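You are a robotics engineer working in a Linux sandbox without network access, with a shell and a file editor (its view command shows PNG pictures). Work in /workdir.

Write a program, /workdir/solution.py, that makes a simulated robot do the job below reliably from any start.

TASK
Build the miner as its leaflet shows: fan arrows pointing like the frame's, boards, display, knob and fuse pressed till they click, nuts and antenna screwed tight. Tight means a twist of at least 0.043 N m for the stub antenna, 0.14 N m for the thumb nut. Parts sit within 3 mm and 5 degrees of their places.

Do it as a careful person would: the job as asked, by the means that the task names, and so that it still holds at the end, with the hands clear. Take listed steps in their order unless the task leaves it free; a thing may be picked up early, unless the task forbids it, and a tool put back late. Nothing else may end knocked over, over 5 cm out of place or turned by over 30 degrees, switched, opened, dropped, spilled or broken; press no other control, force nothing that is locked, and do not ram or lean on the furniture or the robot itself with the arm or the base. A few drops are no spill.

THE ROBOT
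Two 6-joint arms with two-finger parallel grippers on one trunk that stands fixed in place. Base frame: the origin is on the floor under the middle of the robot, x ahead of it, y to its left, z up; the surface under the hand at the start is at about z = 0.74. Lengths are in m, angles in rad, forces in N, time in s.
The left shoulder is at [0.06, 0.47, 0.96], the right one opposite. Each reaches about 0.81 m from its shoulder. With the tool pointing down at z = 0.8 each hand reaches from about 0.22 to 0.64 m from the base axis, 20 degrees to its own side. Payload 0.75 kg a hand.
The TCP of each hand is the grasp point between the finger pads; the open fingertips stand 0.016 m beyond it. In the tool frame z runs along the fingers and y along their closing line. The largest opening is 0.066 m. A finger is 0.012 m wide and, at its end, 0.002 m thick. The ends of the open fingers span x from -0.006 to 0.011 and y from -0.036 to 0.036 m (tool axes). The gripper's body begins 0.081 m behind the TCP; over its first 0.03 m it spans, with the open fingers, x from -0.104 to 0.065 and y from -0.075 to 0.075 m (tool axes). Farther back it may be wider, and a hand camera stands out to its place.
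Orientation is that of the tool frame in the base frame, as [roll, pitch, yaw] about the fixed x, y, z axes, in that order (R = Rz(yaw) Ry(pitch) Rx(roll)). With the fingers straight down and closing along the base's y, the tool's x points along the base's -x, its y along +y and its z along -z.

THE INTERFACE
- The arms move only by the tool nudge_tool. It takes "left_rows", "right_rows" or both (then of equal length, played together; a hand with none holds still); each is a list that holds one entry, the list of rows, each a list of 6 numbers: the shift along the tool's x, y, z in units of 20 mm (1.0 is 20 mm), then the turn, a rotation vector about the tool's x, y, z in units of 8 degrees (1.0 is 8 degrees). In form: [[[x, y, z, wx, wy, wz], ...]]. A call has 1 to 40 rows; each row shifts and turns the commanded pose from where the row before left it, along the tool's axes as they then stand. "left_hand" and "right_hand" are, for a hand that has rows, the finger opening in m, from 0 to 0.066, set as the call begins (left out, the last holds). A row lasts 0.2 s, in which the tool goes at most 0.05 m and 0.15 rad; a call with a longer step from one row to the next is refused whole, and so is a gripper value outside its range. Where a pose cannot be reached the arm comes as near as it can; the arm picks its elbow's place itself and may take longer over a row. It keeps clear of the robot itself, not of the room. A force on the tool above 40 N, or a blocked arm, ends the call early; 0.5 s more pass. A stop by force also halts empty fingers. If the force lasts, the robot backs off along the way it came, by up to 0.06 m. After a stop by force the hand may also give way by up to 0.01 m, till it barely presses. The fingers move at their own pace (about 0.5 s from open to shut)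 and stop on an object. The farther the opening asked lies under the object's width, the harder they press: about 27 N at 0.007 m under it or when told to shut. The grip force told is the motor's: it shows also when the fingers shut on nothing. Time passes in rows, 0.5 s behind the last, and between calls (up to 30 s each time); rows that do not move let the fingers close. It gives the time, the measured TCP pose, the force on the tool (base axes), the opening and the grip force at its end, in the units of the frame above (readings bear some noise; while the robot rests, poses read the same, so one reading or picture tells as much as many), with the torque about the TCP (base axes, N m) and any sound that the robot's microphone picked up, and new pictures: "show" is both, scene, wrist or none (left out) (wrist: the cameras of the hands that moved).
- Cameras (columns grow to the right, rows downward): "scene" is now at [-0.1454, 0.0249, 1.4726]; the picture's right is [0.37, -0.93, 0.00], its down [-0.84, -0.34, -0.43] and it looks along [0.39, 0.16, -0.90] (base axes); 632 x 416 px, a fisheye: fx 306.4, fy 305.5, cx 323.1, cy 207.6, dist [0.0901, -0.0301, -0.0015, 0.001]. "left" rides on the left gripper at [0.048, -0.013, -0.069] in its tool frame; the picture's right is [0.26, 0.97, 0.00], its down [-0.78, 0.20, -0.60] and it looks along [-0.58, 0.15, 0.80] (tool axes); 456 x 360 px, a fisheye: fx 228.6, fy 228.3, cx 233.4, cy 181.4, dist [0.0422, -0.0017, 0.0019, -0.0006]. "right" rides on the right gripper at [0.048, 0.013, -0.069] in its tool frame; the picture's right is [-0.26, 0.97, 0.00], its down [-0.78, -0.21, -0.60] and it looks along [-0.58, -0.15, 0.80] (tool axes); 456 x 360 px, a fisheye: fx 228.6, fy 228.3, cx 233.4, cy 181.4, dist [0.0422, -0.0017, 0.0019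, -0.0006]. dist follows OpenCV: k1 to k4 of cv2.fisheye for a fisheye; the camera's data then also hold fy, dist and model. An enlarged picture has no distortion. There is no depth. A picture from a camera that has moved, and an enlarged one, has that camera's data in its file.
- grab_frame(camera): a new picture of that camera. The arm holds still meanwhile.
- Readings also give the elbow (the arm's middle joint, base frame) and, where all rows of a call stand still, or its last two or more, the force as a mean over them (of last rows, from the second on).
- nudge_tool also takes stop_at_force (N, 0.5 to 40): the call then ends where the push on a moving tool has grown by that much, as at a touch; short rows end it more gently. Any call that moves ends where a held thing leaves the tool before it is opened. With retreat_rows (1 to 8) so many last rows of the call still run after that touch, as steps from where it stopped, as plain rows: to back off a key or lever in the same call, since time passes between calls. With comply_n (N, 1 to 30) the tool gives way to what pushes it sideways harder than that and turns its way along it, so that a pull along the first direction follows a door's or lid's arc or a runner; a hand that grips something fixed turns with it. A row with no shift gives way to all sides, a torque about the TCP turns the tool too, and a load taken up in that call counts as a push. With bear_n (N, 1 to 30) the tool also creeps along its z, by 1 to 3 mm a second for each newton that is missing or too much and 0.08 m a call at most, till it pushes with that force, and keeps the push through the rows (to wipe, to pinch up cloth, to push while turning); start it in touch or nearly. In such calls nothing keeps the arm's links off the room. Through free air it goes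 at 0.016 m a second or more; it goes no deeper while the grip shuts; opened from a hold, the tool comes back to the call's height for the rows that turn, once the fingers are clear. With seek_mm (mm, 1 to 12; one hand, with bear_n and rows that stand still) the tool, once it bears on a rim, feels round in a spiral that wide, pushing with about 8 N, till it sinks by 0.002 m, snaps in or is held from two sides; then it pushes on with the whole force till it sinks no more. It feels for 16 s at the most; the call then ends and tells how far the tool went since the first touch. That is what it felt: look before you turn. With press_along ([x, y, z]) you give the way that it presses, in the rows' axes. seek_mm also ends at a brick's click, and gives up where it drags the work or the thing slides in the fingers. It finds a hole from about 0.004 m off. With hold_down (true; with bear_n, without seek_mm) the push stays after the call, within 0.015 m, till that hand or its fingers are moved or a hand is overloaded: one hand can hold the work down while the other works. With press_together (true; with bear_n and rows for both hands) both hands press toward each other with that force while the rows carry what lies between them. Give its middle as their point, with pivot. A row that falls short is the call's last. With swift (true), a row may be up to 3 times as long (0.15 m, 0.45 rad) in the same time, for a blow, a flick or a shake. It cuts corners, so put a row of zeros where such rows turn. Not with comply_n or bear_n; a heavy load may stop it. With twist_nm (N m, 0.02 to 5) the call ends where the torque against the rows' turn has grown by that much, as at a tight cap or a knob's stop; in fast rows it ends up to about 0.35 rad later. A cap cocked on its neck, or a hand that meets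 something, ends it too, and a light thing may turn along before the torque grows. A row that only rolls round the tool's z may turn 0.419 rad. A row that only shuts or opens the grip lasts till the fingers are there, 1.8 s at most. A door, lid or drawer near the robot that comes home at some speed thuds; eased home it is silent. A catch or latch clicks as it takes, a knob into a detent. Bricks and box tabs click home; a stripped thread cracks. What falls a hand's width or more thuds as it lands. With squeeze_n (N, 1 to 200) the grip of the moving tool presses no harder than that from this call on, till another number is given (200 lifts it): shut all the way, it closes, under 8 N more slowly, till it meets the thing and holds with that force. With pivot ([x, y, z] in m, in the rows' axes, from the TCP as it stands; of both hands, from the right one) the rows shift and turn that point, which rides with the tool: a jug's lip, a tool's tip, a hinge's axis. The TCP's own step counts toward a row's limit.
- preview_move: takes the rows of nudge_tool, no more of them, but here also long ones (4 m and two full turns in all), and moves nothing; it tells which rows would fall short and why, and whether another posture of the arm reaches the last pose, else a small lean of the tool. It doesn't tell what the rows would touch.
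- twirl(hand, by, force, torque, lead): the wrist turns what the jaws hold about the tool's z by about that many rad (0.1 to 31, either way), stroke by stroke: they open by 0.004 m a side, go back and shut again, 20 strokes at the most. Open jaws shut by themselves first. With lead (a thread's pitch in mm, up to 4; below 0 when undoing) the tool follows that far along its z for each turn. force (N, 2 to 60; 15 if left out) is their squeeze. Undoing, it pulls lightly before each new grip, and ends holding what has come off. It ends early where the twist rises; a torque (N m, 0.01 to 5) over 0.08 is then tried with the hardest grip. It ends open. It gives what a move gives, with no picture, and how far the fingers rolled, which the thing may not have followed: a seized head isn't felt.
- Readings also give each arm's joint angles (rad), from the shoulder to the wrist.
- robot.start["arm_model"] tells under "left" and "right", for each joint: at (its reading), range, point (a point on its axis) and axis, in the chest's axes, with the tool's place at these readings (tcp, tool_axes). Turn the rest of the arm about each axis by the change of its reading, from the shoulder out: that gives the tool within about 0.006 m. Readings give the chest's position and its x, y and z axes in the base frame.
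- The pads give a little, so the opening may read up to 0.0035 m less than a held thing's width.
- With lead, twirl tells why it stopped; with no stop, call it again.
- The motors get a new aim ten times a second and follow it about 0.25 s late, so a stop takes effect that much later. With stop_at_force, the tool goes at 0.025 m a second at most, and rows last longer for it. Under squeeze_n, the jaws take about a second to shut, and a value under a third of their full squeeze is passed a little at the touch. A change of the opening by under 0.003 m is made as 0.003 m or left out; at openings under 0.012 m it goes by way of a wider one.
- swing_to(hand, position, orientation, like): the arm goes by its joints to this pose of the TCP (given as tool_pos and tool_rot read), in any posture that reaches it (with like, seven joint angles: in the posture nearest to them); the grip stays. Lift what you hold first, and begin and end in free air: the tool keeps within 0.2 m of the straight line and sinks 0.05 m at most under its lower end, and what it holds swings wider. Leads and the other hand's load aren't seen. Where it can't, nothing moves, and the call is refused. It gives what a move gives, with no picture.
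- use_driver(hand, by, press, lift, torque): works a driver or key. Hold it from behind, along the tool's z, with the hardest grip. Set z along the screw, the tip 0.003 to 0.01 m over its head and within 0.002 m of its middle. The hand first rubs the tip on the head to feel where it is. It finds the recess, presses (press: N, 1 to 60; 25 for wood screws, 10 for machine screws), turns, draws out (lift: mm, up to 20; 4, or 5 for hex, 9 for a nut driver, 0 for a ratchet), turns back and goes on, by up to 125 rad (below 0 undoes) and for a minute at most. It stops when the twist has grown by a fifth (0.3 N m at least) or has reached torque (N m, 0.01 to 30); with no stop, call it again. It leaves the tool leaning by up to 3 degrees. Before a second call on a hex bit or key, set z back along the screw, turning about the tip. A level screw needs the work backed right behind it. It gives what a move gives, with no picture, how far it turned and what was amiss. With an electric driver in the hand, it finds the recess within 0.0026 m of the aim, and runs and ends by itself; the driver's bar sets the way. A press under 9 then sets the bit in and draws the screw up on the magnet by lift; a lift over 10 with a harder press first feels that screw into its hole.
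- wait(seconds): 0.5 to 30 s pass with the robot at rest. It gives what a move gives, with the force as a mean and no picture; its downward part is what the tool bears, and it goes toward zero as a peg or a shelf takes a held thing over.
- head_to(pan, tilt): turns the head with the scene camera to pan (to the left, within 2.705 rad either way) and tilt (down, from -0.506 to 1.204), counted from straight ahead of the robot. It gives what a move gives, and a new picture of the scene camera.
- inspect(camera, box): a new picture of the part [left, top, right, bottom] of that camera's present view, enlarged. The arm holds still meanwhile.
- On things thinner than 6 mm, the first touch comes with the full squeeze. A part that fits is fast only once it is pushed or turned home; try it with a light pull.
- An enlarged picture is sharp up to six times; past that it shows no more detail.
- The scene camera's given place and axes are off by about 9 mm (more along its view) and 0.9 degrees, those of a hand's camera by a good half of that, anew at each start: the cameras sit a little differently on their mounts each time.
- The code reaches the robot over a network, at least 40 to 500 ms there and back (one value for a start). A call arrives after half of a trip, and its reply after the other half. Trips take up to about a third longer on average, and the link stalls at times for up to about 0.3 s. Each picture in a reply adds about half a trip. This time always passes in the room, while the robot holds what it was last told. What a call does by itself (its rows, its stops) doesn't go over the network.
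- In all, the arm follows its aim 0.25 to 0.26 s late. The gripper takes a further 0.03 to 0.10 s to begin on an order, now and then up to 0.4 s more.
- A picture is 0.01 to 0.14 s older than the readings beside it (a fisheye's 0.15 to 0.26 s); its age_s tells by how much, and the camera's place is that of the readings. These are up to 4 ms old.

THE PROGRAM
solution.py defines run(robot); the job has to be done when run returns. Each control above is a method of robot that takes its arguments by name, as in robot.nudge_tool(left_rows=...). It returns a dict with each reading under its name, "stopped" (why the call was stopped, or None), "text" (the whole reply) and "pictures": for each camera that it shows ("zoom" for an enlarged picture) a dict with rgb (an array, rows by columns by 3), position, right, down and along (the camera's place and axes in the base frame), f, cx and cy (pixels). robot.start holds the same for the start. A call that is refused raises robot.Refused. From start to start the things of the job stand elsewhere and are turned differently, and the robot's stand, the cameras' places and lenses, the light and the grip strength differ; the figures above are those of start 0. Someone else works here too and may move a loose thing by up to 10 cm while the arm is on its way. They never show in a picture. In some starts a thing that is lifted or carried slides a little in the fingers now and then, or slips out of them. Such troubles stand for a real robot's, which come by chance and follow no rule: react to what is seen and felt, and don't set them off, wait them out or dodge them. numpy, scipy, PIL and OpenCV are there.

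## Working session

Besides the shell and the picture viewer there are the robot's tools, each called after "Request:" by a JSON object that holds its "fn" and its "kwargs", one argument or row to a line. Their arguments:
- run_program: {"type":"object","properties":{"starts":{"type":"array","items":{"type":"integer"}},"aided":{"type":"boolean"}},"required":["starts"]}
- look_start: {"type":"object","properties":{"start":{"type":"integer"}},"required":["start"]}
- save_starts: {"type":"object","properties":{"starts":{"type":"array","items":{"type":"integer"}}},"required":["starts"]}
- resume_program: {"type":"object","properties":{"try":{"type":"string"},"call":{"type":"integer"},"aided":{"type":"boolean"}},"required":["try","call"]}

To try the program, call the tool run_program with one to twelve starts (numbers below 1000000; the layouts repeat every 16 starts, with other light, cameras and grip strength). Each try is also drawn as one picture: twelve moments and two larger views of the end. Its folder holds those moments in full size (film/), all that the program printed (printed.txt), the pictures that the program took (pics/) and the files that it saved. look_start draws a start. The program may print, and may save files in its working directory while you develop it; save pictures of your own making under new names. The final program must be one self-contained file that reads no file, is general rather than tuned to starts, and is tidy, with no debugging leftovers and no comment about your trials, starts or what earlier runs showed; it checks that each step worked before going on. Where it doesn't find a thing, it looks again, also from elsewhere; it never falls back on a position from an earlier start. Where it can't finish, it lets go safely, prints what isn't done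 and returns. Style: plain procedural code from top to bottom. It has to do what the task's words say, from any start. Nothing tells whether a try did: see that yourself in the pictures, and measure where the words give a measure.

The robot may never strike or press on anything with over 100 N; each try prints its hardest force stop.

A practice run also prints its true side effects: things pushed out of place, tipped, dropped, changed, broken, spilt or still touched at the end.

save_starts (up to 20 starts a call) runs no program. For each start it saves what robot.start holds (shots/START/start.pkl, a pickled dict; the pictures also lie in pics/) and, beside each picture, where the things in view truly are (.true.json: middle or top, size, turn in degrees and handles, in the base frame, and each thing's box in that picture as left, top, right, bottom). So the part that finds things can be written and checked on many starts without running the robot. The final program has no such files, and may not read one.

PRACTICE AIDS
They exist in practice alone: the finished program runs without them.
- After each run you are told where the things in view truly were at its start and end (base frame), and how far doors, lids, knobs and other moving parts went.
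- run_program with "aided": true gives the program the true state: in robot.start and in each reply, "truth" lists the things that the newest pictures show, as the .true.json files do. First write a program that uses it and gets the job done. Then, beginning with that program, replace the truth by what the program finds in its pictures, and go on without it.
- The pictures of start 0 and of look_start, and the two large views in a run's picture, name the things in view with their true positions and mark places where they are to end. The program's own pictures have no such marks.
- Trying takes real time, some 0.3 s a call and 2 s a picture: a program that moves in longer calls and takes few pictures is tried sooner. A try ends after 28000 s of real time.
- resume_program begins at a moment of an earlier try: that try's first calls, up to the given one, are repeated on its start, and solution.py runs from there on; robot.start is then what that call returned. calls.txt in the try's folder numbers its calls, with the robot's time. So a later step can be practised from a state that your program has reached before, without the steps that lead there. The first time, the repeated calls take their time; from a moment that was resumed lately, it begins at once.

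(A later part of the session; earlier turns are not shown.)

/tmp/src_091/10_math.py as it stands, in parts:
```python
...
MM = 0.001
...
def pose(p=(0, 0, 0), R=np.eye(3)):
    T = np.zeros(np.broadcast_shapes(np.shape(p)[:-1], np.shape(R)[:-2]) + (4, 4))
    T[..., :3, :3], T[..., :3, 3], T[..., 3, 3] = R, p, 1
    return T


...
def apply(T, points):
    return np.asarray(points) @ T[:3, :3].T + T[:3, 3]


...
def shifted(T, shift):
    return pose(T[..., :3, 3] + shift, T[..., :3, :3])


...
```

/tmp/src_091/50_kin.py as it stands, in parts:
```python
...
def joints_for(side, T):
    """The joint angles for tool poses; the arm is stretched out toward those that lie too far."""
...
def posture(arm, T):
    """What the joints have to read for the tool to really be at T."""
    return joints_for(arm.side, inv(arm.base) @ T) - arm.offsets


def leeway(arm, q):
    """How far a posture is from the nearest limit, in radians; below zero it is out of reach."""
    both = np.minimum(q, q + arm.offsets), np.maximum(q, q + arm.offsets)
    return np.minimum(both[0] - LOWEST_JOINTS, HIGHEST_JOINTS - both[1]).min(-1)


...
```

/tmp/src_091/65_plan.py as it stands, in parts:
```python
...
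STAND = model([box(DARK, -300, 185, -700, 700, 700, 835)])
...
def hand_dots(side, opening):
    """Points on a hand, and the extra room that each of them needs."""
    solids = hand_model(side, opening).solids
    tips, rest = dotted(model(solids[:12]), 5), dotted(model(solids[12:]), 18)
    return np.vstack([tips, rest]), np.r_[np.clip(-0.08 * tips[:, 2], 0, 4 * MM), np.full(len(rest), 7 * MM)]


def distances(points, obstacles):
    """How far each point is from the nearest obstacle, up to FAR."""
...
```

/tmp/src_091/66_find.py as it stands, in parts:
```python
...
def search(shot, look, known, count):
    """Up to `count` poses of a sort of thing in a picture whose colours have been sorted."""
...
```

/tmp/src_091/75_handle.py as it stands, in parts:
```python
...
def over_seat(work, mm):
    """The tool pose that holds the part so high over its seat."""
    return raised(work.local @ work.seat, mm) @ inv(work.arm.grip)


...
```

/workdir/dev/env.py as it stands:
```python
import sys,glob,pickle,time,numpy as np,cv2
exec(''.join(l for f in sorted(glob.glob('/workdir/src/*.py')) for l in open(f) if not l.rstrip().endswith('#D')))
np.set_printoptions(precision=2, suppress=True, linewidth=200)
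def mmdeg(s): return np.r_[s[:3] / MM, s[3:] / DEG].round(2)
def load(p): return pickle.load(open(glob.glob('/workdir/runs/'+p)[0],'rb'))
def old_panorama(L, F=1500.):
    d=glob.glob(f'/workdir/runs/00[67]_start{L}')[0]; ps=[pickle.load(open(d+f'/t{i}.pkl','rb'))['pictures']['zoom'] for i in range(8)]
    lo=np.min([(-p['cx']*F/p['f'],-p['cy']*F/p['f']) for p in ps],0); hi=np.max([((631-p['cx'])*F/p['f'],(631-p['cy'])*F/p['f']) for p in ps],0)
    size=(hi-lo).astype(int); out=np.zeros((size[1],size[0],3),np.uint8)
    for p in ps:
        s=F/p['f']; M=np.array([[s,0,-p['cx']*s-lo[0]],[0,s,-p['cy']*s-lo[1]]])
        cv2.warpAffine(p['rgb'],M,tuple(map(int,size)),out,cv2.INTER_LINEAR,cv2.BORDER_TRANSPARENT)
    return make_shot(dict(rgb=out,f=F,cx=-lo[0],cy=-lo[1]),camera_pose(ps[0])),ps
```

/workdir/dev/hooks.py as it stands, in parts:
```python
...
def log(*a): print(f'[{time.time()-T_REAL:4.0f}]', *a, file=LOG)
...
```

Request:
{"fn": "run_program", "kwargs": {
  "starts": [0],
  "aided": true
}}

```text
start 0: the program ran to its end; ended at 40 s after 121 calls; force stops 0; side effects: none; picture: runs/092_start0/film.png
truly, at the start (base frame, m): miner frame middle [0.415, 0.1, 0.786], turned -90.0 degrees; case fan middle [0.554, 0.406, 0.77], turned -65.0 degrees; case fan middle [0.279, 0.442, 0.77], turned -6.0 degrees; fan guard middle [0.402, 0.287, 0.78], turned -96.0 degrees; fan guard middle [0.43, 0.285, 0.78], turned -96.0 degrees; copper bus bar middle [0.508, -0.003, 0.744], turned 111.0 degrees; copper bus bar middle [0.516, 0.052, 0.744], turned -116.0 degrees; side panel middle [0.457, 0.282, 0.784], turned -96.0 degrees; side panel middle [0.485, 0.279, 0.784], turned -96.0 degrees; top deck middle [0.47, -0.131, 0.766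], turned -95.0 degrees; hash board middle [0.213, 0.251, 0.78], turned -103.0 degrees; hash board middle [0.248, 0.243, 0.78], turned -103.0 degrees; hash board middle [0.283, 0.235, 0.78], turned -103.0 degrees; thumb nut middle [0.458, -0.375, 0.746], turned -81.0 degrees; thumb nut middle [0.565, -0.134, 0.746], turned 134.0 degrees; control board middle [0.36, -0.132, 0.748], turned 22.0 degrees
truly, at the end (base frame, m): miner frame middle [0.415, 0.1, 0.786], turned -90.0 degrees; case fan middle [0.554, 0.406, 0.77], turned -65.0 degrees; case fan middle [0.279, 0.442, 0.77], turned -6.0 degrees; fan guard middle [0.402, 0.287, 0.78], turned -96.0 degrees; fan guard middle [0.43, 0.285, 0.78], turned -96.0 degrees; copper bus bar middle [0.508, -0.003, 0.744], turned 111.0 degrees; copper bus bar middle [0.516, 0.052, 0.744], turned -116.0 degrees; side panel middle [0.457, 0.282, 0.784], turned -96.0 degrees; side panel middle [0.485, 0.279, 0.784], turned -96.0 degrees; top deck middle [0.47, -0.131, 0.766], turned -95.0 degrees; hash board middle [0.213, 0.251, 0.78], turned -103.0 degrees; hash board middle [0.248, 0.243, 0.78], turned -103.0 degrees; hash board middle [0.283, 0.235, 0.78], turned -103.0 degrees; control board middle [0.36, -0.132, 0.748], turned 22.0 degrees; speed knob middle [0.334, 0.067, 0.747], turned 121.0 degrees; fuse middle [0.254, -0.146, 0.743], turned 98.0 degrees
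```

```bash
cd /workdir && cut -c1-900 runs/092_start0/log.txt | head -20
```

```text
[   2] right hand would fall short: row 34, 35, 36, 37, 38, 39, 40 (row 34: the arm would meet the robot's body; short by 0.004 m and 0.0 rad; no clear posture reaches the last pose from here) ['stopped', 'text', 'right hand would fall short', 'truth', 'pictures']
[   2] right hand would fall short: row 29, 30, 31, 32, 33, 34, 35, 36, 37, 38, 39, 40 (row 29: the arm would meet the robot's body; short by 0.006 m and 0.0 rad; no clear posture reaches the last pose from here) ['stopped', 'text', 'right hand would fall short', 'truth', 'pictures']
[   3] right hand would fall short: row 29, 30, 31, 32, 33, 34, 35, 36, 37, 38, 39, 40 (row 29: the arm would meet the robot's body; short by 0.009 m and 0.0 rad; no clear posture reaches the last pose from here) ['stopped', 'text', 'right hand would fall short', 'truth', 'pictures']
```

```bash
cd /workdir && cat > /tmp/a.py <<'E'
exec(open('/workdir/dev/env.py').read())
import re
out=load('092_start0/map.pkl')
dots,extra=hand_dots(-1,66)
for y,z,yaw,lean,path,text in out:
    m=re.search(r'\(row (\d+): ([^;]*); short by ([\d.]+) m',text)
    if not m: print(y,z,yaw,lean,'none',text[:80]); continue
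    r=int(m[1]); T=path[r-1]; T=shifted(T,np.array([min(float(m[3]),0.007),0,0]))
    if 'body' not in m[2]:
        continue
    P=apply(T,dots); d=distances(P,[(STAND,pose())]); k=d.argmin()
    print(y,z,yaw,lean,'row',r,'x %.3f'%T[0,3],'d %.0f'%(d.min()/MM),(dots[k]/MM).round(),(P[k]*1000).round(), 'q2 %.2f'%joints_for(-1,T)[2])
E
python3 /tmp/a.py
```

```text
-0.47 0.76 45 -40 row 34 x 0.214 d -6 [-20. -57. -36.] [ 179. -425.  801.] q2 2.43
-0.47 0.76 45 0 row 29 x 0.251 d 4 [-28. -60. -58.] [ 189. -448.  818.] q2 2.70
-0.47 0.76 90 -40 row 29 x 0.252 d -8 [ -7. -75. -81.] [ 177. -424.  827.] q2 2.54
-0.47 0.76 90 0 row 29 x 0.252 d 6 [-22. -75. -81.] [ 177. -492.  841.] q2 2.69
-0.47 0.76 90 40 row 29 x 0.252 d -8 [-22. -75. -96.] [ 177. -549.  820.] q2 2.54
-0.47 0.76 135 0 row 31 x 0.238 d -9 [ 28. -60. -64.] [ 176. -492.  824.] q2 2.74
-0.47 0.76 135 40 row 34 x 0.213 d -8 [  9. -34.  15.] [ 177. -483.  754.] q2 2.43
-0.47 0.76 180 0 row 31 x 0.237 d -3 [ 66.  -2. -72.] [ 171. -472.  832.] q2 2.74
-0.47 0.76 180 40 row 38 x 0.187 d -14 [  9. -34.  15.] [ 171. -504.  754.] q2 2.45
-0.47 0.76 225 0 row 31 x 0.238 d -9 [ 28.  60. -64.] [ 176. -448.  824.] q2 2.74
-0.47 0.76 225 40 row 34 x 0.213 d -8 [ 9. 34. 15.] [ 177. -457.  754.] q2 2.43
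-0.47 0.76 270 -40 row 29 x 0.252 d -8 [ -7.  75. -81.] [ 177. -516.  827.] q2 2.54
-0.47 0.76 270 0 row 29 x 0.252 d 6 [-22.  75. -81.] [ 177. -448.  841.] q2 2.69
-0.47 0.76 270 40 row 29 x 0.252 d -8 [-22.  75. -96.] [ 177. -391.  820.] q2 2.54
-0.47 0.76 315 -40 row 35 x 0.210 d -10 [-20.  57. -36.] [ 175. -515.  801.] q2 2.44
-0.47 0.76 315 0 row 29 x 0.248 d 1 [-28.  60. -58.] [ 186. -492.  818.] q2 2.71
-0.47 0.86 45 -40 row 36 x 0.202 d 8 [  9. -34.  15.] [ 176. -447.  843.] q2 2.47
-0.47 0.86 45 0 row 35 x 0.210 d 10 [ -1. -34.  15.] [ 185. -446.  845.] q2 2.73
-0.47 0.86 45 40 row 29 x 0.252 d 32 [-108.  -28. -100.] [ 128. -554.  867.] q2 2.85
-0.47 0.86 90 -40 row 33 x 0.223 d 9 [  9. -34.  15.] [ 189. -473.  843.] q2 2.61
-0.47 0.86 90 0 row 34 x 0.217 d 10 [ -1. -34.  15.] [ 183. -471.  845.] q2 2.71
-0.47 0.86 90 40 row 33 x 0.224 d 14 [ -1. -34.  15.] [ 190. -461.  848.] q2 2.61
-0.47 0.86 135 -40 row 30 x 0.244 d 28 [ 14. -45.  -8.] [ 201. -490.  858.] q2 2.87
-0.47 0.86 135 0 row 34 x 0.214 d 10 [  9. -34.  15.] [ 183. -488.  845.] q2 2.72
-0.47 0.86 135 40 row 35 x 0.207 d 13 [ -1. -34.  15.] [ 176. -488.  848.] q2 2.45
-0.47 0.86 180 0 row 38 x 0.186 d 10 [  2. -34.  15.] [ 184. -504.  845.] q2 2.80
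-0.47 0.86 180 40 row 38 x 0.189 d 13 [ -1. -34.  15.] [ 180. -504.  848.] q2 2.44
-0.47 0.86 225 -40 row 30 x 0.245 d 28 [14. 45. -8.] [ 202. -450.  858.] q2 2.87
-0.47 0.86 225 0 row 35 x 0.210 d 10 [ 2. 34. 15.] [ 184. -447.  845.] q2 2.73
-0.47 0.86 225 40 row 36 x 0.203 d 13 [-1. 33. 15.] [ 174. -453.  848.] q2 2.46
-0.47 0.86 270 -40 row 33 x 0.224 d 9 [ 9. 34. 15.] [ 190. -467.  843.] q2 2.61
-0.47 0.86 270 0 row 34 x 0.217 d 10 [-1. 33. 15.] [ 184. -469.  845.] q2 2.71
-0.47 0.86 270 40 row 33 x 0.223 d 13 [-1. 34. 15.] [ 189. -479.  848.] q2 2.61
-0.47 0.86 315 -40 row 36 x 0.203 d 8 [ 9. 33. 15.] [ 178. -491.  843.] q2 2.46
-0.47 0.86 315 0 row 34 x 0.215 d 11 [-1. 34. 15.] [ 190. -494.  845.] q2 2.72
-0.47 0.86 315 40 row 29 x 0.252 d 32 [-108.  -28. -100.] [ 168. -346.  867.] q2 2.85
-0.36 0.76 0 -40 row 39 x 0.182 d -13 [ -1. -34.  15.] [ 172. -326.  749.] q2 2.39
-0.36 0.76 0 0 row 31 x 0.237 d 24 [-28. -60. -58.] [ 209. -300.  818.] q2 2.64
-0.36 0.76 45 0 row 28 x 0.255 d 6 [-22. -75. -81.] [ 186. -323.  841.] q2 2.58
-0.36 0.76 90 -40 row 29 x 0.252 d -8 [ -7. -75. -81.] [ 177. -314.  827.] q2 2.26
-0.36 0.76 90 0 row 29 x 0.252 d 6 [-22. -75. -81.] [ 177. -382.  841.] q2 2.59
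-0.36 0.76 90 40 row 29 x 0.252 d -8 [-22. -75. -96.] [ 177. -439.  820.] q2 2.67
-0.36 0.76 135 -40 row 25 x 0.280 d -14 [ 22. -75. -96.] [ 171. -357.  820.] q2 2.51
-0.36 0.76 135 0 row 31 x 0.238 d -9 [ 28. -60. -64.] [ 176. -382.  824.] q2 2.63
-0.36 0.76 135 40 row 35 x 0.210 d -11 [  9. -34.  15.] [ 174. -373.  754.] q2 2.50
-0.36 0.76 180 0 row 31 x 0.237 d -3 [ 66.  -2. -72.] [ 171. -362.  832.] q2 2.64
-0.36 0.76 180 40 row 38 x 0.186 d -15 [  9. -34.  15.] [ 170. -394.  754.] q2 2.37
-0.36 0.76 225 0 row 31 x 0.238 d -9 [ 28.  60. -64.] [ 176. -338.  824.] q2 2.63
-0.36 0.76 225 40 row 35 x 0.210 d -11 [ 9. 34. 15.] [ 174. -347.  754.] q2 2.24
-0.36 0.76 270 -40 row 29 x 0.252 d -8 [ -7.  75. -81.] [ 177. -406.  827.] q2 2.67
-0.36 0.76 270 0 row 29 x 0.252 d 6 [-22.  75. -81.] [ 177. -338.  841.] q2 2.59
-0.36 0.76 270 40 row 29 x 0.252 d -8 [-22.  75. -96.] [ 177. -281.  820.] q2 2.26
-0.36 0.76 315 -40 row 35 x 0.210 d -10 [-20.  57. -36.] [ 175. -405.  801.] q2 2.50
-0.36 0.76 315 0 row 30 x 0.242 d -5 [-28.  60. -58.] [ 180. -382.  818.] q2 2.62
-0.36 0.76 315 40 row 21 x 0.307 d -24 [-108.   28. -149.] [ 161. -254.  805.] q2 2.46
-0.36 0.86 0 -40 none every row is in reach
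-0.36 0.86 0 0 row 40 x 0.174 d 10 [ -1. -34.  15.] [ 173. -326.  845.] q2 2.71
-0.36 0.86 45 40 row 23 x 0.292 d 32 [-108.  -28. -100.] [ 168. -444.  867.] q2 2.83
-0.36 0.86 90 -40 none every row is in reach
-0.36 0.86 90 0 none every row is in reach
-0.36 0.86 90 40 row 34 x 0.217 d 13 [ -1. -34.  15.] [ 183. -351.  848.] q2 2.78
-0.36 0.86 135 -40 row 40 x 0.175 d 8 [  9. -34.  15.] [ 152. -386.  843.] q2 2.63
-0.36 0.86 135 0 row 40 x 0.175 d 10 [ -1. -34.  15.] [ 151. -385.  845.] q2 2.71
-0.36 0.86 135 40 row 39 x 0.181 d 13 [ -1. -34.  15.] [ 150. -378.  848.] q2 2.60
-0.36 0.86 180 0 row 40 x 0.173 d 10 [ -1. -34.  15.] [ 174. -394.  845.] q2 2.71
-0.36 0.86 180 40 none every row is in reach
-0.36 0.86 225 -40 row 30 x 0.242 d 27 [14. 45. -8.] [ 199. -340.  858.] q2 2.98
-0.36 0.86 225 0 none every row is in reach
-0.36 0.86 225 40 none every row is in reach
-0.36 0.86 270 -40 row 34 x 0.217 d 8 [ 9. 33. 15.] [ 184. -357.  843.] q2 2.78
-0.36 0.86 270 0 none every row is in reach
-0.36 0.86 270 40 none every row is in reach
-0.36 0.86 315 -40 row 39 x 0.180 d 8 [ 9. 33. 15.] [ 155. -381.  843.] q2 2.60
-0.36 0.86 315 0 row 39 x 0.178 d 10 [-1. 33. 15.] [ 154. -383.  845.] q2 2.70
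-0.36 0.86 315 40 row 40 x 0.175 d 13 [-1. 33. 15.] [ 158. -389.  848.] q2 2.63
-0.2 0.76 0 -40 row 39 x 0.182 d -13 [ -1. -34.  15.] [ 172. -166.  749.] q2 2.02
-0.2 0.76 0 0 row 36 x 0.203 d -10 [-28. -60. -58.] [ 175. -140.  818.] q2 2.28
-0.2 0.76 0 40 row 16 x 0.341 d -22 [-108.  -28. -149.] [ 163. -172.  805.] q2 2.25
-0.2 0.76 90 -40 row 29 x 0.252 d -8 [ -7. -75. -81.] [ 177. -154.  827.] q2 1.69
-0.2 0.76 90 0 row 29 x 0.252 d 6 [-22. -75. -81.] [ 177. -222.  841.] q2 2.18
-0.2 0.76 90 40 row 29 x 0.252 d -8 [-22. -75. -96.] [ 177. -279.  820.] q2 2.51
-0.2 0.76 135 -40 row 25 x 0.280 d -14 [ 22. -75. -96.] [ 171. -197.  820.] q2 1.96
-0.2 0.76 135 0 row 31 x 0.238 d -9 [ 28. -60. -64.] [ 176. -222.  824.] q2 2.21
-0.2 0.76 135 40 row 35 x 0.210 d -11 [  9. -34.  15.] [ 174. -213.  754.] q2 2.29
-0.2 0.76 180 -40 row 25 x 0.280 d -28 [  66.   -2. -112.] [ 157. -202.  803.] q2 2.34
-0.2 0.76 180 0 row 31 x 0.236 d -3 [ 66.  -2. -72.] [ 170. -202.  832.] q2 2.22
-0.2 0.76 180 40 row 38 x 0.186 d -15 [  9. -34.  15.] [ 170. -234.  754.] q2 2.01
-0.2 0.76 225 0 row 31 x 0.238 d -9 [ 28.  60. -64.] [ 176. -178.  824.] q2 2.21
-0.2 0.76 225 40 row 34 x 0.214 d -7 [ 9. 34. 15.] [ 178. -187.  754.] q2 1.72
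-0.2 0.76 270 -40 row 29 x 0.252 d -8 [ -7.  75. -81.] [ 177. -246.  827.] q2 2.51
-0.2 0.76 270 0 row 29 x 0.252 d 6 [-22.  75. -81.] [ 177. -178.  841.] q2 2.18
-0.2 0.76 270 40 row 29 x 0.252 d -8 [-22.  75. -96.] [ 177. -121.  820.] q2 1.69
-0.2 0.76 315 -40 row 35 x 0.210 d -10 [-20.  57. -36.] [ 175. -245.  801.] q2 2.29
-0.2 0.76 315 0 row 30 x 0.242 d -5 [-28.  60. -58.] [ 180. -222.  818.] q2 2.20
-0.2 0.76 315 40 row 21 x 0.307 d -24 [-108.   28. -149.] [161. -94. 805.] q2 1.91
-0.2 0.86 0 -40 none every row is in reach
-0.2 0.86 0 0 none every row is in reach
-0.2 0.86 0 40 none every row is in reach
-0.2 0.86 90 -40 none every row is in reach
-0.2 0.86 90 0 none every row is in reach
-0.2 0.86 90 40 none every row is in reach
-0.2 0.86 135 -40 none every row is in reach
-0.2 0.86 135 0 none every row is in reach
-0.2 0.86 135 40 none every row is in reach
-0.2 0.86 180 -40 none every row is in reach
-0.2 0.86 180 0 none every row is in reach
-0.2 0.86 180 40 none every row is in reach
-0.2 0.86 225 0 none every row is in reach
-0.2 0.86 225 40 none every row is in reach
-0.2 0.86 270 -40 none every row is in reach
-0.2 0.86 270 0 none every row is in reach
-0.2 0.86 270 40 none every row is in reach
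-0.2 0.86 315 -40 none every row is in reach
-0.2 0.86 315 0 none every row is in reach
-0.2 0.86 315 40 none every row is in reach
```

```bash
cd /workdir && cat > /tmp/a.py <<'E'
exec(open('/workdir/dev/env.py').read())
import re,collections
rows=[]
for d in sorted(glob.glob('runs/0[679][0-9]_start*')):
    if not re.match(r'runs/(069|071|074|091)',d): continue
    L=open(d+'/log.txt').read().split('\n')
    for i,l in enumerate(L):
        m=re.search(r'checkpoint (\d+)_hover',l)
        if not m: continue
        try: job=Record(**pickle.load(open(f'{d}/cp_{m[1]}_hover.pkl','rb')))
        except Exception as e: continue
        w=job.work; q=posture(w.arm,over_seat(w,0))
        j=next((j for j in range(i+1,len(L)) if 'FITTED' in L[j] or 'TROUBLE' in L[j]),len(L)-1)
        seg=L[i:j]; pokes=sum('  poke ' in s for s in seg)
        first=next((k for k,s in enumerate(seg) if '  poke ' in s),len(seg))
        arr=sum('arrive' in s for s in seg[:first])
        rows.append((q[2],leeway(w.arm,q),w.thing.name,pokes,arr,'TROUBLE' in L[j],d[5:]))
rows.sort()
for r in rows[:28]: print('%.2f %.2f'%r[:2],*r[2:])
for lo,hi in ((0,.7),(.7,.8),(.8,.95),(.95,1.2),(1.2,1.6),(1.6,3)):
    s=[r for r in rows if lo<=r[0]<hi]
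    print(lo,hi,len(s),'pokes %.2f arrive %.2f trouble %d'%(np.mean([r[3] for r in s]),np.mean([r[4] for r in s]),sum(r[5] for r in s)))
E
python3 /tmp/a.py; grep -h "work place" runs/0{69,71,74}*/log.txt; grep -n "outline" src/20_solids.py
```

```text
0.67 0.19 thumb nut 1 3 True 091_start129
0.71 0.14 hash board 1 3 False 091_start129
0.71 0.18 thumb nut 1 2 False 091_start142
0.72 0.10 side panel 1 4 False 069_start81
0.72 0.23 display 1 3 False 074_start121
0.75 0.23 thumb nut 1 2 True 074_start126
0.76 0.15 fan 1 3 False 069_start81
0.76 0.24 thumb nut 3 2 True 069_start80
0.76 0.18 hash board 1 3 False 091_start129
0.76 0.24 thumb nut 1 2 False 071_start96
0.76 0.24 thumb nut 1 2 False 074_start124
0.80 0.15 side panel 1 2 False 091_start129
0.80 0.17 fuse 1 4 True 091_start128
0.83 0.18 fuse 2 1 True 091_start128
0.83 0.20 fan 1 2 False 091_start129
0.84 0.18 fuse 1 3 True 091_start128
0.84 0.18 fuse 1 2 True 091_start128
0.84 0.18 fuse 1 2 True 091_start128
0.84 0.29 deck 1 4 False 091_start131
0.85 0.19 fuse 1 2 False 074_start112
0.85 0.18 fuse 1 8 True 091_start128
0.85 0.19 fuse 1 2 True 091_start128
0.85 0.25 side panel 1 3 False 091_start140
0.86 0.30 deck 1 1 False 074_start121
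0.86 0.29 deck 3 4 False 069_start83
0.87 0.31 knob 1 3 False 074_start121
0.87 0.27 bus bar 1 2 False 071_start98
0.87 0.26 bus bar 1 5 False 091_start131
0 0.7 1 pokes 1.00 arrive 3.00 trouble 1
0.7 0.8 12 pokes 1.17 arrive 2.67 trouble 3
0.8 0.95 40 pokes 1.10 arrive 3.00 trouble 7
0.95 1.2 135 pokes 1.06 arrive 2.71 trouble 9
1.2 1.6 195 pokes 1.11 arrive 2.92 trouble 5
1.6 3 35 pokes 1.40 arrive 3.31 trouble 5
[ 260] work place [ 0.3  -0.02] 180.0 30.441142670820568 stay 56.429344538288795 []
[ 243] work place [ 0.34 -0.06] -120.00000000000001 26.475317293278923 stay 247.38487590747312 []
[ 252] work place [0.3  0.02] 14.999999999999998 20.83147999783145 stay 141.44433413885585 []
[ 251] work place [0.32 0.04] 14.999999999999998 28.938148792401428 stay 54.44785337540276 []
[ 287] work place [0.32 0.04] 14.999999999999998 28.938148792401428 stay 38.18508680365466 []
[ 240] work place [0.28 0.  ] 75.0 56.94620165070314 stay 772.1159883792211 []
[ 272] work place [0.28 0.  ] 75.0 19.79689692305749 stay 258.09403902738984 ['control board']
[ 219] work place [0.28 0.  ] 75.0 19.18232602170447 stay 257.1233731921657 ['control board']
[ 196] work place [0.3  0.02] 0.0 21.194241172597994 stay 144.42106791374712 []
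[ 227] work place [0.32 0.04] 14.999999999999998 21.070912192073717 stay 52.771592965335586 []
[ 198] work place [0.32 0.02] 14.999999999999998 19.745180877071412 stay 134.54266797884944 []
[ 206] work place [ 0.3  -0.02] 0.0 29.831572647748814 stay 55.89108531820795 []
[ 207] work place [0.32 0.02] 14.999999999999998 20.82169529492031 stay 141.2961927068657 []
[ 195] work place [0.28 0.04] 90.0 31.452000781059965 stay 56.174605715324184 ['knob']
[ 197] work place [0.32 0.02] 14.999999999999998 20.75537401226824 stay 141.08476812447677 []
[ 198] work place [0.32 0.04] 14.999999999999998 21.029214790200253 stay 52.225292830475055 []
[ 185] work place [ 0.3  -0.02] -15.00000000000005 27.753882672314692 stay 234.79353856459417 ['thumb nut']
[ 173] work place [ 0.3  -0.02] 0.0 22.45266883610008 stay 351.4870030294166 ['deck']
[ 182] work place [ 0.3  -0.02] 0.0 20.922703350469632 stay 144.1184824401863 ['bus bar']
24:def prism(colour, outline, w0, w1, axes="xyz"):
25:    return solid(colour, [[(u, v, w) for u, v in outline] for w in (w0, w1)], axes)
36:    """The outline of a rectangle with round corners, from its half sizes."""
57:    return [prism(colour, outline, w - 0.03, w + 0.03, axes) for outline in (
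78:    m.outline = np.array(np.meshgrid(*zip(m.low, m.high))).reshape(3, -1).T
```

```bash
cd /workdir && for f in runs/0{69,71,72,74,91}_*/log.txt; do grep -A1 "out of reach\|REFUSED" $f | grep -v "^--" | awk -v f=$(basename $(dirname $f)) '{print f, $0}' | sed 's/nudge_tool None//; s/hand out of reach, approached as far as the arm can//' | cut -c1-170; done | grep -v "091_start1[23]" | head -50; sed -n 60,100p src/20_solids.py
```

```text
069_start85 [1308]   call 899  right : row 40 (row 40: the arm would meet the robot's body; short by 0.001 m and 0.087 rad)
069_start85 [1308]   call 900  right : row 1 (row 1: the arm would meet the robot's body; short by 0.001 m and 0.07 rad)
069_start85 [1309]     locate 0 [ 1.23 -2.4   0.02 -0.22  0.51  0.02] r:0.60/600/w1.0
069_start85 [1310]   REFUSED it found no way there; nothing moved
069_start85 [1311]     descend 1 1.3 2.5
069_start85 [1311]   REFUSED it found no way there; nothing moved
069_start85 [1311]   call 909  right : row 1 (row 1: the arm would meet the robot's body; short by 0.012 m and 0.017 rad)
069_start85 [1311]     descend 2 10.7 4.3
069_start85 [1681]   call 1179  left : row 2 (row 2: the arm would meet the robot's body; short by 0.006 m and 0.017 rad)
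069_start85 [1681]   press 16 [-0.11  0.45 -1.13  0.13  0.18 -0.15] [ 1.6 -1.2 11.8] False
069_start85 [1682]   call 1180  left : row 2 (row 2: the arm would meet the robot's body; short by 0.006 m and 0.017 rad)
069_start85 [1682]   press 22 [-0.11  0.46 -1.23  0.13  0.18 -0.14] [ 1.  -0.3 10.7] False
069_start85 [1683]   call 1181  left : row 2 (row 2: the arm would meet the robot's body; short by 0.006 m and 0.017 rad)
069_start85 [1683]   press 28 [-0.11  0.46 -1.23  0.13  0.18 -0.14] [ 1.2 -0.2 11.5] False
069_start85 [1698]   call 1195  left : row 3 (row 3: the arm would meet the robot's body; short by 0.004 m and 0.0 rad)
069_start85 [1698]   press 10 [-0.18  0.23 -0.2   0.06 -0.09 -0.02] [ 1.8 -0.6 11.9] False
069_start85 [1699]   call 1196  left : row 2 (row 2: the arm would meet the robot's body; short by 0.005 m and 0.017 rad)
069_start85 [1699]   press 16 [-0.19  0.21 -0.19  0.   -0.01  0.  ] [ 2.  -0.2 11.1] False
069_start85 [1700]   call 1197  left : row 2 (row 2: the arm would meet the robot's body; short by 0.006 m and 0.017 rad)
069_start85 [1700]   press 22 [-0.25  0.19 -0.21  0.03  0.06  0.11] [ 3.   0.1 11.8] False
069_start85 [1701]   call 1198  left : row 2 (row 2: the arm would meet the robot's body; short by 0.006 m and 0.017 rad)
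069_start85 [1701]   press 28 [-0.24  0.19 -0.2  -0.04  0.08  0.15] [ 1.1 -1.  11.9] False
069_start85 [1719]   call 1216  left : row 2 (row 2: the arm would meet the robot's body; short by 0.006 m and 0.017 rad)
069_start85 [1719]   press 16 [-0.16 -0.05 -0.66 -0.04 -0.13 -0.15] [-1.7  2.3 13.6] False
069_start85 [1720]   call 1217  left : row 2 (row 2: the arm would meet the robot's body; short by 0.006 m and 0.017 rad)
069_start85 [1720]   press 22 [-0.22 -0.03 -0.65 -0.03 -0.21 -0.22] [-1.5  1.7 13.3] False
069_start85 [1721]   call 1218  left : row 2 (row 2: the arm would meet the robot's body; short by 0.006 m and 0.017 rad)
069_start85 [1721]   press 28 [-0.25 -0.02 -0.67  0.01 -0.21 -0.18] [-0.9  0.9 13.8] False
069_start85 [1742]   call 1238  left : row 1 (row 1: the arm would meet the robot's body; short by 0.003 m and 0.0 rad)
069_start85 [1742]   press 16 [ 0.05 -0.03 -0.36  0.04 -0.22 -0.26] [-0.7  2.8 13.5] False
069_start85 [1743]   call 1239  left : row 2 (row 2: the arm would meet the robot's body; short by 0.006 m and 0.017 rad)
069_start85 [1743]   press 22 [ 0.02 -0.02 -0.48  0.05 -0.22 -0.14] [-1.6  4.  14.5] False
069_start85 [1744]   call 1240  left : row 2 (row 2: the arm would meet the robot's body; short by 0.006 m and 0.017 rad)
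069_start85 [1744]   press 28 [ 0.02 -0.02 -0.48  0.05 -0.22 -0.14] [ 0.1  3.5 13.6] False
071_start103 [1585]   call 1073  right : row 2 (row 2: the arm would meet the robot's body; short by 0.003 m and 0.0 rad) | heard: snap
071_start103 [1585]   press 16 [-0.17 -0.56 -5.33 -0.25  0.16  0.12] [ 0.1  1.3 16.6] True
072_start105 [ 445]   REFUSED it found no way there; nothing moved
072_start105 [ 445]     descend 0 -0.2 1.1
074_start112 [1639]   call 1132  right : row 2 (row 2: the arm would meet the robot's body; short by 0.009 m and 0.017 rad) | heard: snap
074_start112 [1639]   press 16 [ 0.1  -0.49 -3.88 -0.29 -0.02  0.13] [ 0.3  2.  14.5] True
074_start124 [1086]   call 734  left : row 3 (row 3: the arm would meet the robot's body; short by 0.004 m and 0.017 rad)
074_start124 [1086] checkpoint 0734_held call 734
074_start126 [ 941]   call 712  left : row 3 (row 3: the arm would meet the robot's body; short by 0.004 m and 0.017 rad)
074_start126 [ 941] checkpoint 0712_held call 712
091_start142 [ 918]   call 786  left : row 3 (row 3: the arm would meet the robot's body; short by 0.005 m and 0.017 rad)
091_start142 [ 918] checkpoint 0786_held call 786


def socket(colour, x, y, z0, z1, outer, inner, bevel):
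    """Four walls about a slot; `outer` and `inner` are half sizes."""
    return ([box(colour, x - outer[0], x + outer[0], y + s * inner[1], y + s * outer[1], z0, z1, bevel) for s in (1, -1)]
            + [box(colour, x + s * inner[0], x + s * outer[0], y - inner[1] - bevel, y + inner[1] + bevel, z0, z1, bevel)
               for s in (1, -1)])


def model(solids):
    m = Record(solids=solids)
    for name in ("starts", "ends", "face_a", "face_b", "corners"):
        setattr(m, name, np.vstack([getattr(s, name) for s in solids]))
    m.sharp = (m.face_a * m.face_b).sum(1) < 0.87
    m.edge_owner = np.repeat(np.arange(len(solids)), [len(s.starts) for s in solids])
    m.first = np.cumsum([0] + [len(s.corners) for s in solids])[:-1]
    m.low, m.high = m.corners.min(0), m.corners.max(0)
    m.middle = (m.low + m.high) / 2
    m.outline = np.array(np.meshgrid(*zip(m.low, m.high))).reshape(3, -1).T
    low, high = np.minimum.reduceat(m.corners, m.first), np.maximum.reduceat(m.corners, m.first)
    bulky = (high - low).min(1) > 0.1 * MM
    m.painted = ~bulky[m.edge_owner, None] * np.eye(3)[(high - low).argmin(1)][m.edge_owner]
    m.centres, m.halves = (low + high)[bulky] / 2, (high - low)[bulky] / 2
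    return m


def dotted(m, step):
    """Points along a model's sharp edges, about `step` millimetres apart."""
    points = np.vstack([np.linspace(a, b, int(norm(b - a) / (step * MM)) + 2)
                        for a, b in zip(m.starts[m.sharp], m.ends[m.sharp])])
    return points[np.unique(np.round(points / (0.5 * step * MM)), axis=0, return_index=True)[1]]


def placed(m, T):
    """The solids of a model, carried to the pose T."""
    R = T[:3, :3]
    return [Record(colour=s.colour, clear=s.clear, corners=apply(T, s.corners), starts=apply(T, s.starts),
                   ends=apply(T, s.ends), normals=s.normals @ R.T, offsets=s.offsets + s.normals @ R.T @ T[:3, 3],
                   face_a=s.face_a @ R.T, face_b=s.face_b @ R.T) for s in m.solids]
```

```bash
cd /workdir && cat dev/sub.py; cat src/70_start.py; sed -n 1,28p src/30_models.py; cat dev/sim.py; cat dev/all.sh
```

```text
def sub(p,a,b,n=1):
    p='/workdir/src/'+[f for f in __import__('os').listdir('/workdir/src') if f.startswith(p)][0]
    s=open(p).read(); assert s.count(a)>=1,(p,a); assert n==0 or s.count(a)==n,(p,a,s.count(a)); open(p,'w').write(s.replace(a,b))
def cut(p,a,b,new):
    p='/workdir/src/'+[f for f in __import__('os').listdir('/workdir/src') if f.startswith(p)][0]
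    s=open(p).read(); i=s.index(a); j=s.index(b,i+1) if b else len(s); open(p,'w').write(s[:i]+new+s[j:])
# ---------------------------------------------------------------- getting ready

def new_job(robot):
    job = Record(robot=robot, things=[], scenery=[], lost=[], sightings=[], threads={}, clicks=0, doubt=4, surveyed=False)
    job.arms = [Record(name=name, side=side, held=None, grasp=0, failed=Counter(), bias=np.zeros(6))
                for name, side in (("left", 1), ("right", -1))]
    take_readings(job, robot.start)
    for arm in job.arms:
        arm.eye = make_eye(arm.name, robot.start["pictures"][arm.name], arm, robot.start)
        lose_aim(arm)
    job.head = make_eye("scene", call(job, "head_to", pan=0.0, tilt=0.9)["pictures"]["scene"])
    job.eyes = [arm.eye for arm in job.arms] + [job.head]
    set_calibration(job, np.zeros(42))
    return job


def sight_fingers(job, arm):
    """Finds how the hand's camera sits by looking at the fingers."""
    for opening in (66, 36):
        set_fingers(job, arm, opening)
        m, T = model(finger_solids(arm.opening)), tool(arm)
        shot = shoot(job, arm.eye, apply(T, np.array([[0, -44, 0], [0, 44, 0]]) * MM))
        tries = [fit(m, moved(T, np.r_[shift * T[:3, 2], 0, 0, 0]), spread(7, 1.2), shot, 16) for shift in (0, -6 * MM, 6 * MM)]
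        found = max(tries, key=lambda f: f.score)
        log(arm.name, 'fingers', mmdeg(gap(pose(), inv(T) @ found.T)), [round(f.score, 2) for f in tries]); show('fing', shot, [(m, found.T)])  #D
        if found.score > 0.3:
            record_sighting(job, shot, found, None)
    set_fingers(job, arm, 66, rows=1)


def sight_frame(job, eye, slack):
    """Takes a picture of the frame and keeps the fit for the calibration. Gives its pose in the camera's axes, or None."""
    T = landmark(job, job.mark)
    shot = shoot(job, eye, apply(T, FRAME.outline), slack / 2)
    if shot is None:
        return None
    turns = (0, -3 * DEG, 3 * DEG) if slack > 12 else (0,)
    found = max((fit(FRAME, T @ at(R=rz(a)), spread(slack / 2, slack / 8), shot, slack, veils=hands(job)) for a in turns),
                key=lambda f: f.score)
    log(eye.name, 'frame', mmdeg(gap(T, found.T)), round(found.score, 2), found.count); show('frame', shot, [(FRAME, found.T)])  #D
    if found.score < 0.45 or found.count < 200:
        return None
    record_sighting(job, shot, found, job.mark)
    r = calibrate(job)
    log('   misfit', r[-1].round(1), r.max().round(1))  #D
    return inv(shot.T) @ found.T


def learn_arm(job, arm, count):
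    """Looks at the frame from postures that differ as much as they can. Tells whether it was seen from most of them."""
    postures, _ = viewpoints(arm, landmark(job, job.mark)[:3, 3] + 0.04 * UP, (0.22, 0.28, 0.35))
    postures = postures[:: len(postures) // 300 + 1]
    postures = postures[arm_room(job, arm, postures) > 28 * MM]
    weights = np.array([2, 2, 1.5, 1.5, 1.5, 1])
    chosen = [postures[norm((postures - np.median(postures, axis=0)) * weights).argmin()]]
    while len(chosen) < count:
        chosen.append(postures[np.min([norm((postures - q) * weights) for q in chosen], axis=0).argmax()])
    known, sightings = sum(s.eye is arm.eye and s.mark is not None for s in job.sightings), 0
    for q in chosen[:1] + sorted(chosen[1:], key=lambda q: q[5]):
        travel(job, arm, q, calm=True)
        sightings += sight_frame(job, arm.eye, (34, 20, 14, 8)[min(min(known, 1) + sightings, 3)]) is not None
    travel(job, arm, PARKED)
    return sightings >= count / 2


def learn_errors(job, frame, views):
    """Takes the frame, where it now stands, as a landmark for calibrating arms and cameras."""
    park(job)
    job.mark, earlier = add_landmark(job, frame.T), list(job.sightings)
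    before = sight_frame(job, job.head, 12)
    after = sight_frame(job, job.head, 12) if before is not None and all(learn_arm(job, arm, views) for arm in job.arms) else None
    if after is None or norm(gap(before, after) / np.r_[2 * MM, 2 * MM, 12 * MM, [1.5 * DEG] * 3]) > 1.5:
        job.sightings = earlier
        calibrate(job)
        raise Trouble("the frame has not stayed where it was seen")
    frame.T = landmark(job, job.mark)
# ---------------------------------------------------------------- the things' shapes and colours

MAT, WHITE, CREAM, SILVER, STEEL = (105, 125, 100), (235, 228, 215), (235, 220, 185), (215, 205, 195), (170, 162, 152)
GREY, BLACK, FINGER, DARK = (85, 80, 78), (48, 45, 46), (22, 20, 18), (14, 12, 12)
GOLD, YELLOW, ORANGE, COPPER, RED = (215, 160, 50), (225, 175, 15), (195, 95, 35), (205, 105, 45), (160, 40, 35)
GREEN, TEAL, GLASS, BLUE, NAVY = (45, 115, 60), (45, 150, 130), (110, 175, 155), (25, 65, 150), (42, 48, 60)
SEA, BRASS, PLATE = (10, 45, 85), (175, 145, 65), (140, 128, 122)
BOTH = (1, -1)


def finger_solids(opening):
    solids = []
    for s in BOTH:
        def ring(z, x0, x1, wide=None):
            inner = opening / 2 - 0.16 + (16 - z) * 0.106
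            outer = opening / 2 + (wide or 0.94 + (16 - z) * 0.437)
            return [(x0, s * inner, z), (x1, s * inner, z), (x1, s * outer, z), (x0, s * outer, z)]

        solids += [solid(FINGER, [ring(14.8, -1.1, 9.0), ring(-4.15, -8.2, 12.9)]),
                   solid(FINGER, [ring(-4.15, -8.2, 2.6), ring(-36, -20.2, -12.4), ring(-58, -28.4, -20.6, 26.7)]),
                   solid(FINGER, [ring(-4.15, 2.6, 12.9), ring(-37.9, 9.4, 19.9)]),
                   solid(FINGER, [ring(-37.9, 9.4, 19.9), ring(-48.6, 16.2, 28.2, 26.7), ring(-64, 22.2, 28.2, 26.7)]),
                   box(FINGER, -18.7, 20.4, s * (opening / 2 + 7.9), s * (opening / 2 + 26.7), -79.7, -58.4),
                   box(FINGER, -18.7, 26.2, s * (opening / 2 + 7.9), s * (opening / 2 + 26.7), -65.2, -58.4)]
    return solids


@lru_cache(None)
"""offline plan simulation; env SEED varies the arms' errors, DROPS=n tries n falls of each part"""
exec(open('/workdir/dev/off.py').read())
import copy
OUT=[]; SEED=int(os.environ.get('SEED',0)); DROPS=int(os.environ.get('DROPS',0))
def survey(job): job.surveyed=True
def look_around(job,name): pass
def stage(*a): pass
def learn_errors(*a): pass
def draw_rack(job,plan,shift): r=plan.thing.rack; move_group([r]+racked(job,r),shifted(r.T,shift)); OUT.append('draw')
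def lean(T): return round(np.arccos(np.clip(-T[2,2],-1,1))/DEG)
def carry_out(job,p):
    if not np.isfinite(p.cost): raise Trouble('inf plan')
    t,k=p.thing,p.thing.kind; job.surveyed=False
    tag=t.name.split()[-1][:4]+p.arm.name[0].upper()
    if p.action is shove: t.T=shifted(t.T,p.shift*6/7); OUT.append(f'SHOVE{tag}'); return
    p.arm.held=None; t.rack=None
    if p.action is fit_part:
        b=fitted(job,k.base)[0]; s=k.seats[p.place]@p.turned; t.T,t.on_frame,t.state,t.place,t.rack=b.T@s,b.on_frame@s,'fitted',p.place,miner(job)[0]
        if p.cost>6: OUT.append(f'{tag}{p.cost:.0f}')
    elif p.action is hand_over:
        a=other(job,p.arm); a.held,a.grasp,t.state=t,p.next_grasp,'held'; OUT.append(f'HAND{tag}{p.cost:.0f}/r{p.room/MM:.0f}/z{p.meeting[2,3]:.2f}')
    else:
        t.T,t.state=p.spot,'loose'; OUT.append(f'>{tag}{p.cost:.0f}')
def why(job,t):
    k=t.kind; out=[]
    named=[('stand',(STAND,pose()))]+[('scen',x) for x in job.scenery]+[(o.name,(o.model,o.T)) for o in job.things if o is not t]
    for arm in job.arms:
        T=((t.T@k.turns)[:,None]@k.grasps).reshape(-1,4,4); W=np.tile(k.widths,len(k.turns)); c0=strain(arm,T); c=np.maximum(c0,strain(arm,raised(T,clearance(t)))); ok=np.flatnonzero(np.isfinite(c))
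        if not len(ok): out.append(f'{arm.name[0]}:reach{np.isfinite(c0).sum()}'); continue
        r=[hand_room(arm,T[i],least_opening(W[i]),[x for _,x in named]) for i in ok]; i=ok[np.argmax(r)]
        n=min([('table',[])]+[(n,[x]) for n,x in named],key=lambda a:hand_room(arm,T[i],least_opening(W[i]),a[1]))[0]
        out.append(f'{arm.name[0]}:{len(ok)} room{max(r)/MM:.1f} {n} lean{lean(T[i])}'+(f' seat{seat_options(job,arm,t).min():.0f}' if k.base else ''))
    return f'@{(t.T[:2,3]/MM).round()} '+', '.join(out)
def clone(job):
    memo={id(x):x for t in job.things for x in (t.model,t.kind)}; memo.update({id(m):m for m,_ in job.scenery})
    return copy.deepcopy(job,memo)
def fit_one(job,k):
    n=len(free_seats(job,k))
    for _ in range(7):
        if len(free_seats(job,k))<n: return True
        try: carry_out(job,next_plan(job,k.name))
        except Trouble as e: break
    OUT.append('FAIL['+k.name+(' '+why(job,loose(job,k.name)[0])+']' if loose(job,k.name) else ' unseen]'))
    t=([a.held for a in job.arms if a.held] or loose(job,k.name) or [None])[0]
    for a in job.arms: a.held=None
    if t is None: t=new_thing(k.name,pose()); job.things.append(t)
    n=free_seats(job,k)[0]; b=fitted(job,k.base)[0]; t.T,t.on_frame,t.state,t.place,t.rack=b.T@k.seats[n],b.on_frame@k.seats[n],'fitted',n,miner(job)[0]
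def drop(job,k,rng):
    t=loose(job,k.name)[0]; table=table_map(obstacles(job,[t]))
    for _ in range(200):
        p=t.T[:2,3]+rng.uniform(0,1)*(miner(job)[0].T[:2,3]-t.T[:2,3])+rng.normal(0,.03,2); rests=k.rests+k.falls; r=rng.integers(len(rests))
        T=pose((*p,TABLE),rz(rng.uniform(0,6.3)))@rests[r]
        if footprint_room(table,k.model,T[None])[0]>2*MM: t.T,t.rack=T,None; job.things=[x for x in job.things if x is t or x.kind is not k or x.state=='fitted']; return r
def prepared(L,rng):
    job=Record(**pickle.load(open(f'/tmp/off/job{L}.pkl','rb')))
    for t in job.things:
        t.tumbled=False
        if t.kind: t.kind=KINDS[t.name]; t.model=t.kind.model
    for a in job.arms: a.failed=Counter(); a.offsets=rng.normal(0,1.5*DEG,6)*(SEED>0); a.grasp=0
    frame=loose(job,'frame')[0]; F=[t for t in pickle.load(open('/workdir/dev/truth.pkl','rb'))[L%16] if t['name']=='miner frame'][0]
    A=pose(np.r_[F['centre'][:2],TABLE]-frame.T[:3,3]+np.r_[rng.normal(0,.005,2),0]*(SEED>0))
    for t in job.things: t.T=A@t.T
    job.scenery=[(m,A@T) for m,T in job.scenery]; job.surveyed=True; job.mark=0; job.calibration=np.zeros(45)
    return job,frame
if __name__=='__main__' and len(sys.argv)>1:
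  for L in map(int,sys.argv[1:]):
    rng=np.random.default_rng(L+100*SEED); job,frame=prepared(L,rng); OUT.clear(); t0=time.time()
    try: set_up_frame(job)
    except Trouble as e: OUT.append('FAIL frame '+why(job,frame)); frame.T=pose((.3,-.02,TABLE)); job.things=[t for t in job.things if t is frame or not t.kind or t.rack or norm(t.T[:2,3]-(.3,-.02))>.12]
    frame.state='fitted'; f=frame.T
    for k in list(KINDS.values())[1:]:
        for _ in range(DROPS if k.rests+k.falls and loose(job,k.name) else 0):
            j=clone(job); mark=len(OUT); t1=time.time(); r=drop(j,k,rng); fit_one(j,k); print('drop',k.name,r,L,round(time.time()-t1),'s',' '.join(OUT[mark:]),flush=True); del OUT[mark:]
        while free_seats(job,k): fit_one(job,k)
    print(L,round(time.time()-t0),'s',(f[:2,3]/MM).round(),round(heading(f)/DEG),' '.join(OUT),flush=True)
#!/bin/bash
# all.sh script first last: runs on two cores
export OMP_NUM_THREADS=1 OPENBLAS_NUM_THREADS=1
seq $2 $3 | xargs -P2 -n4 python3 /workdir/dev/$1 2>&1 | sort -n
```

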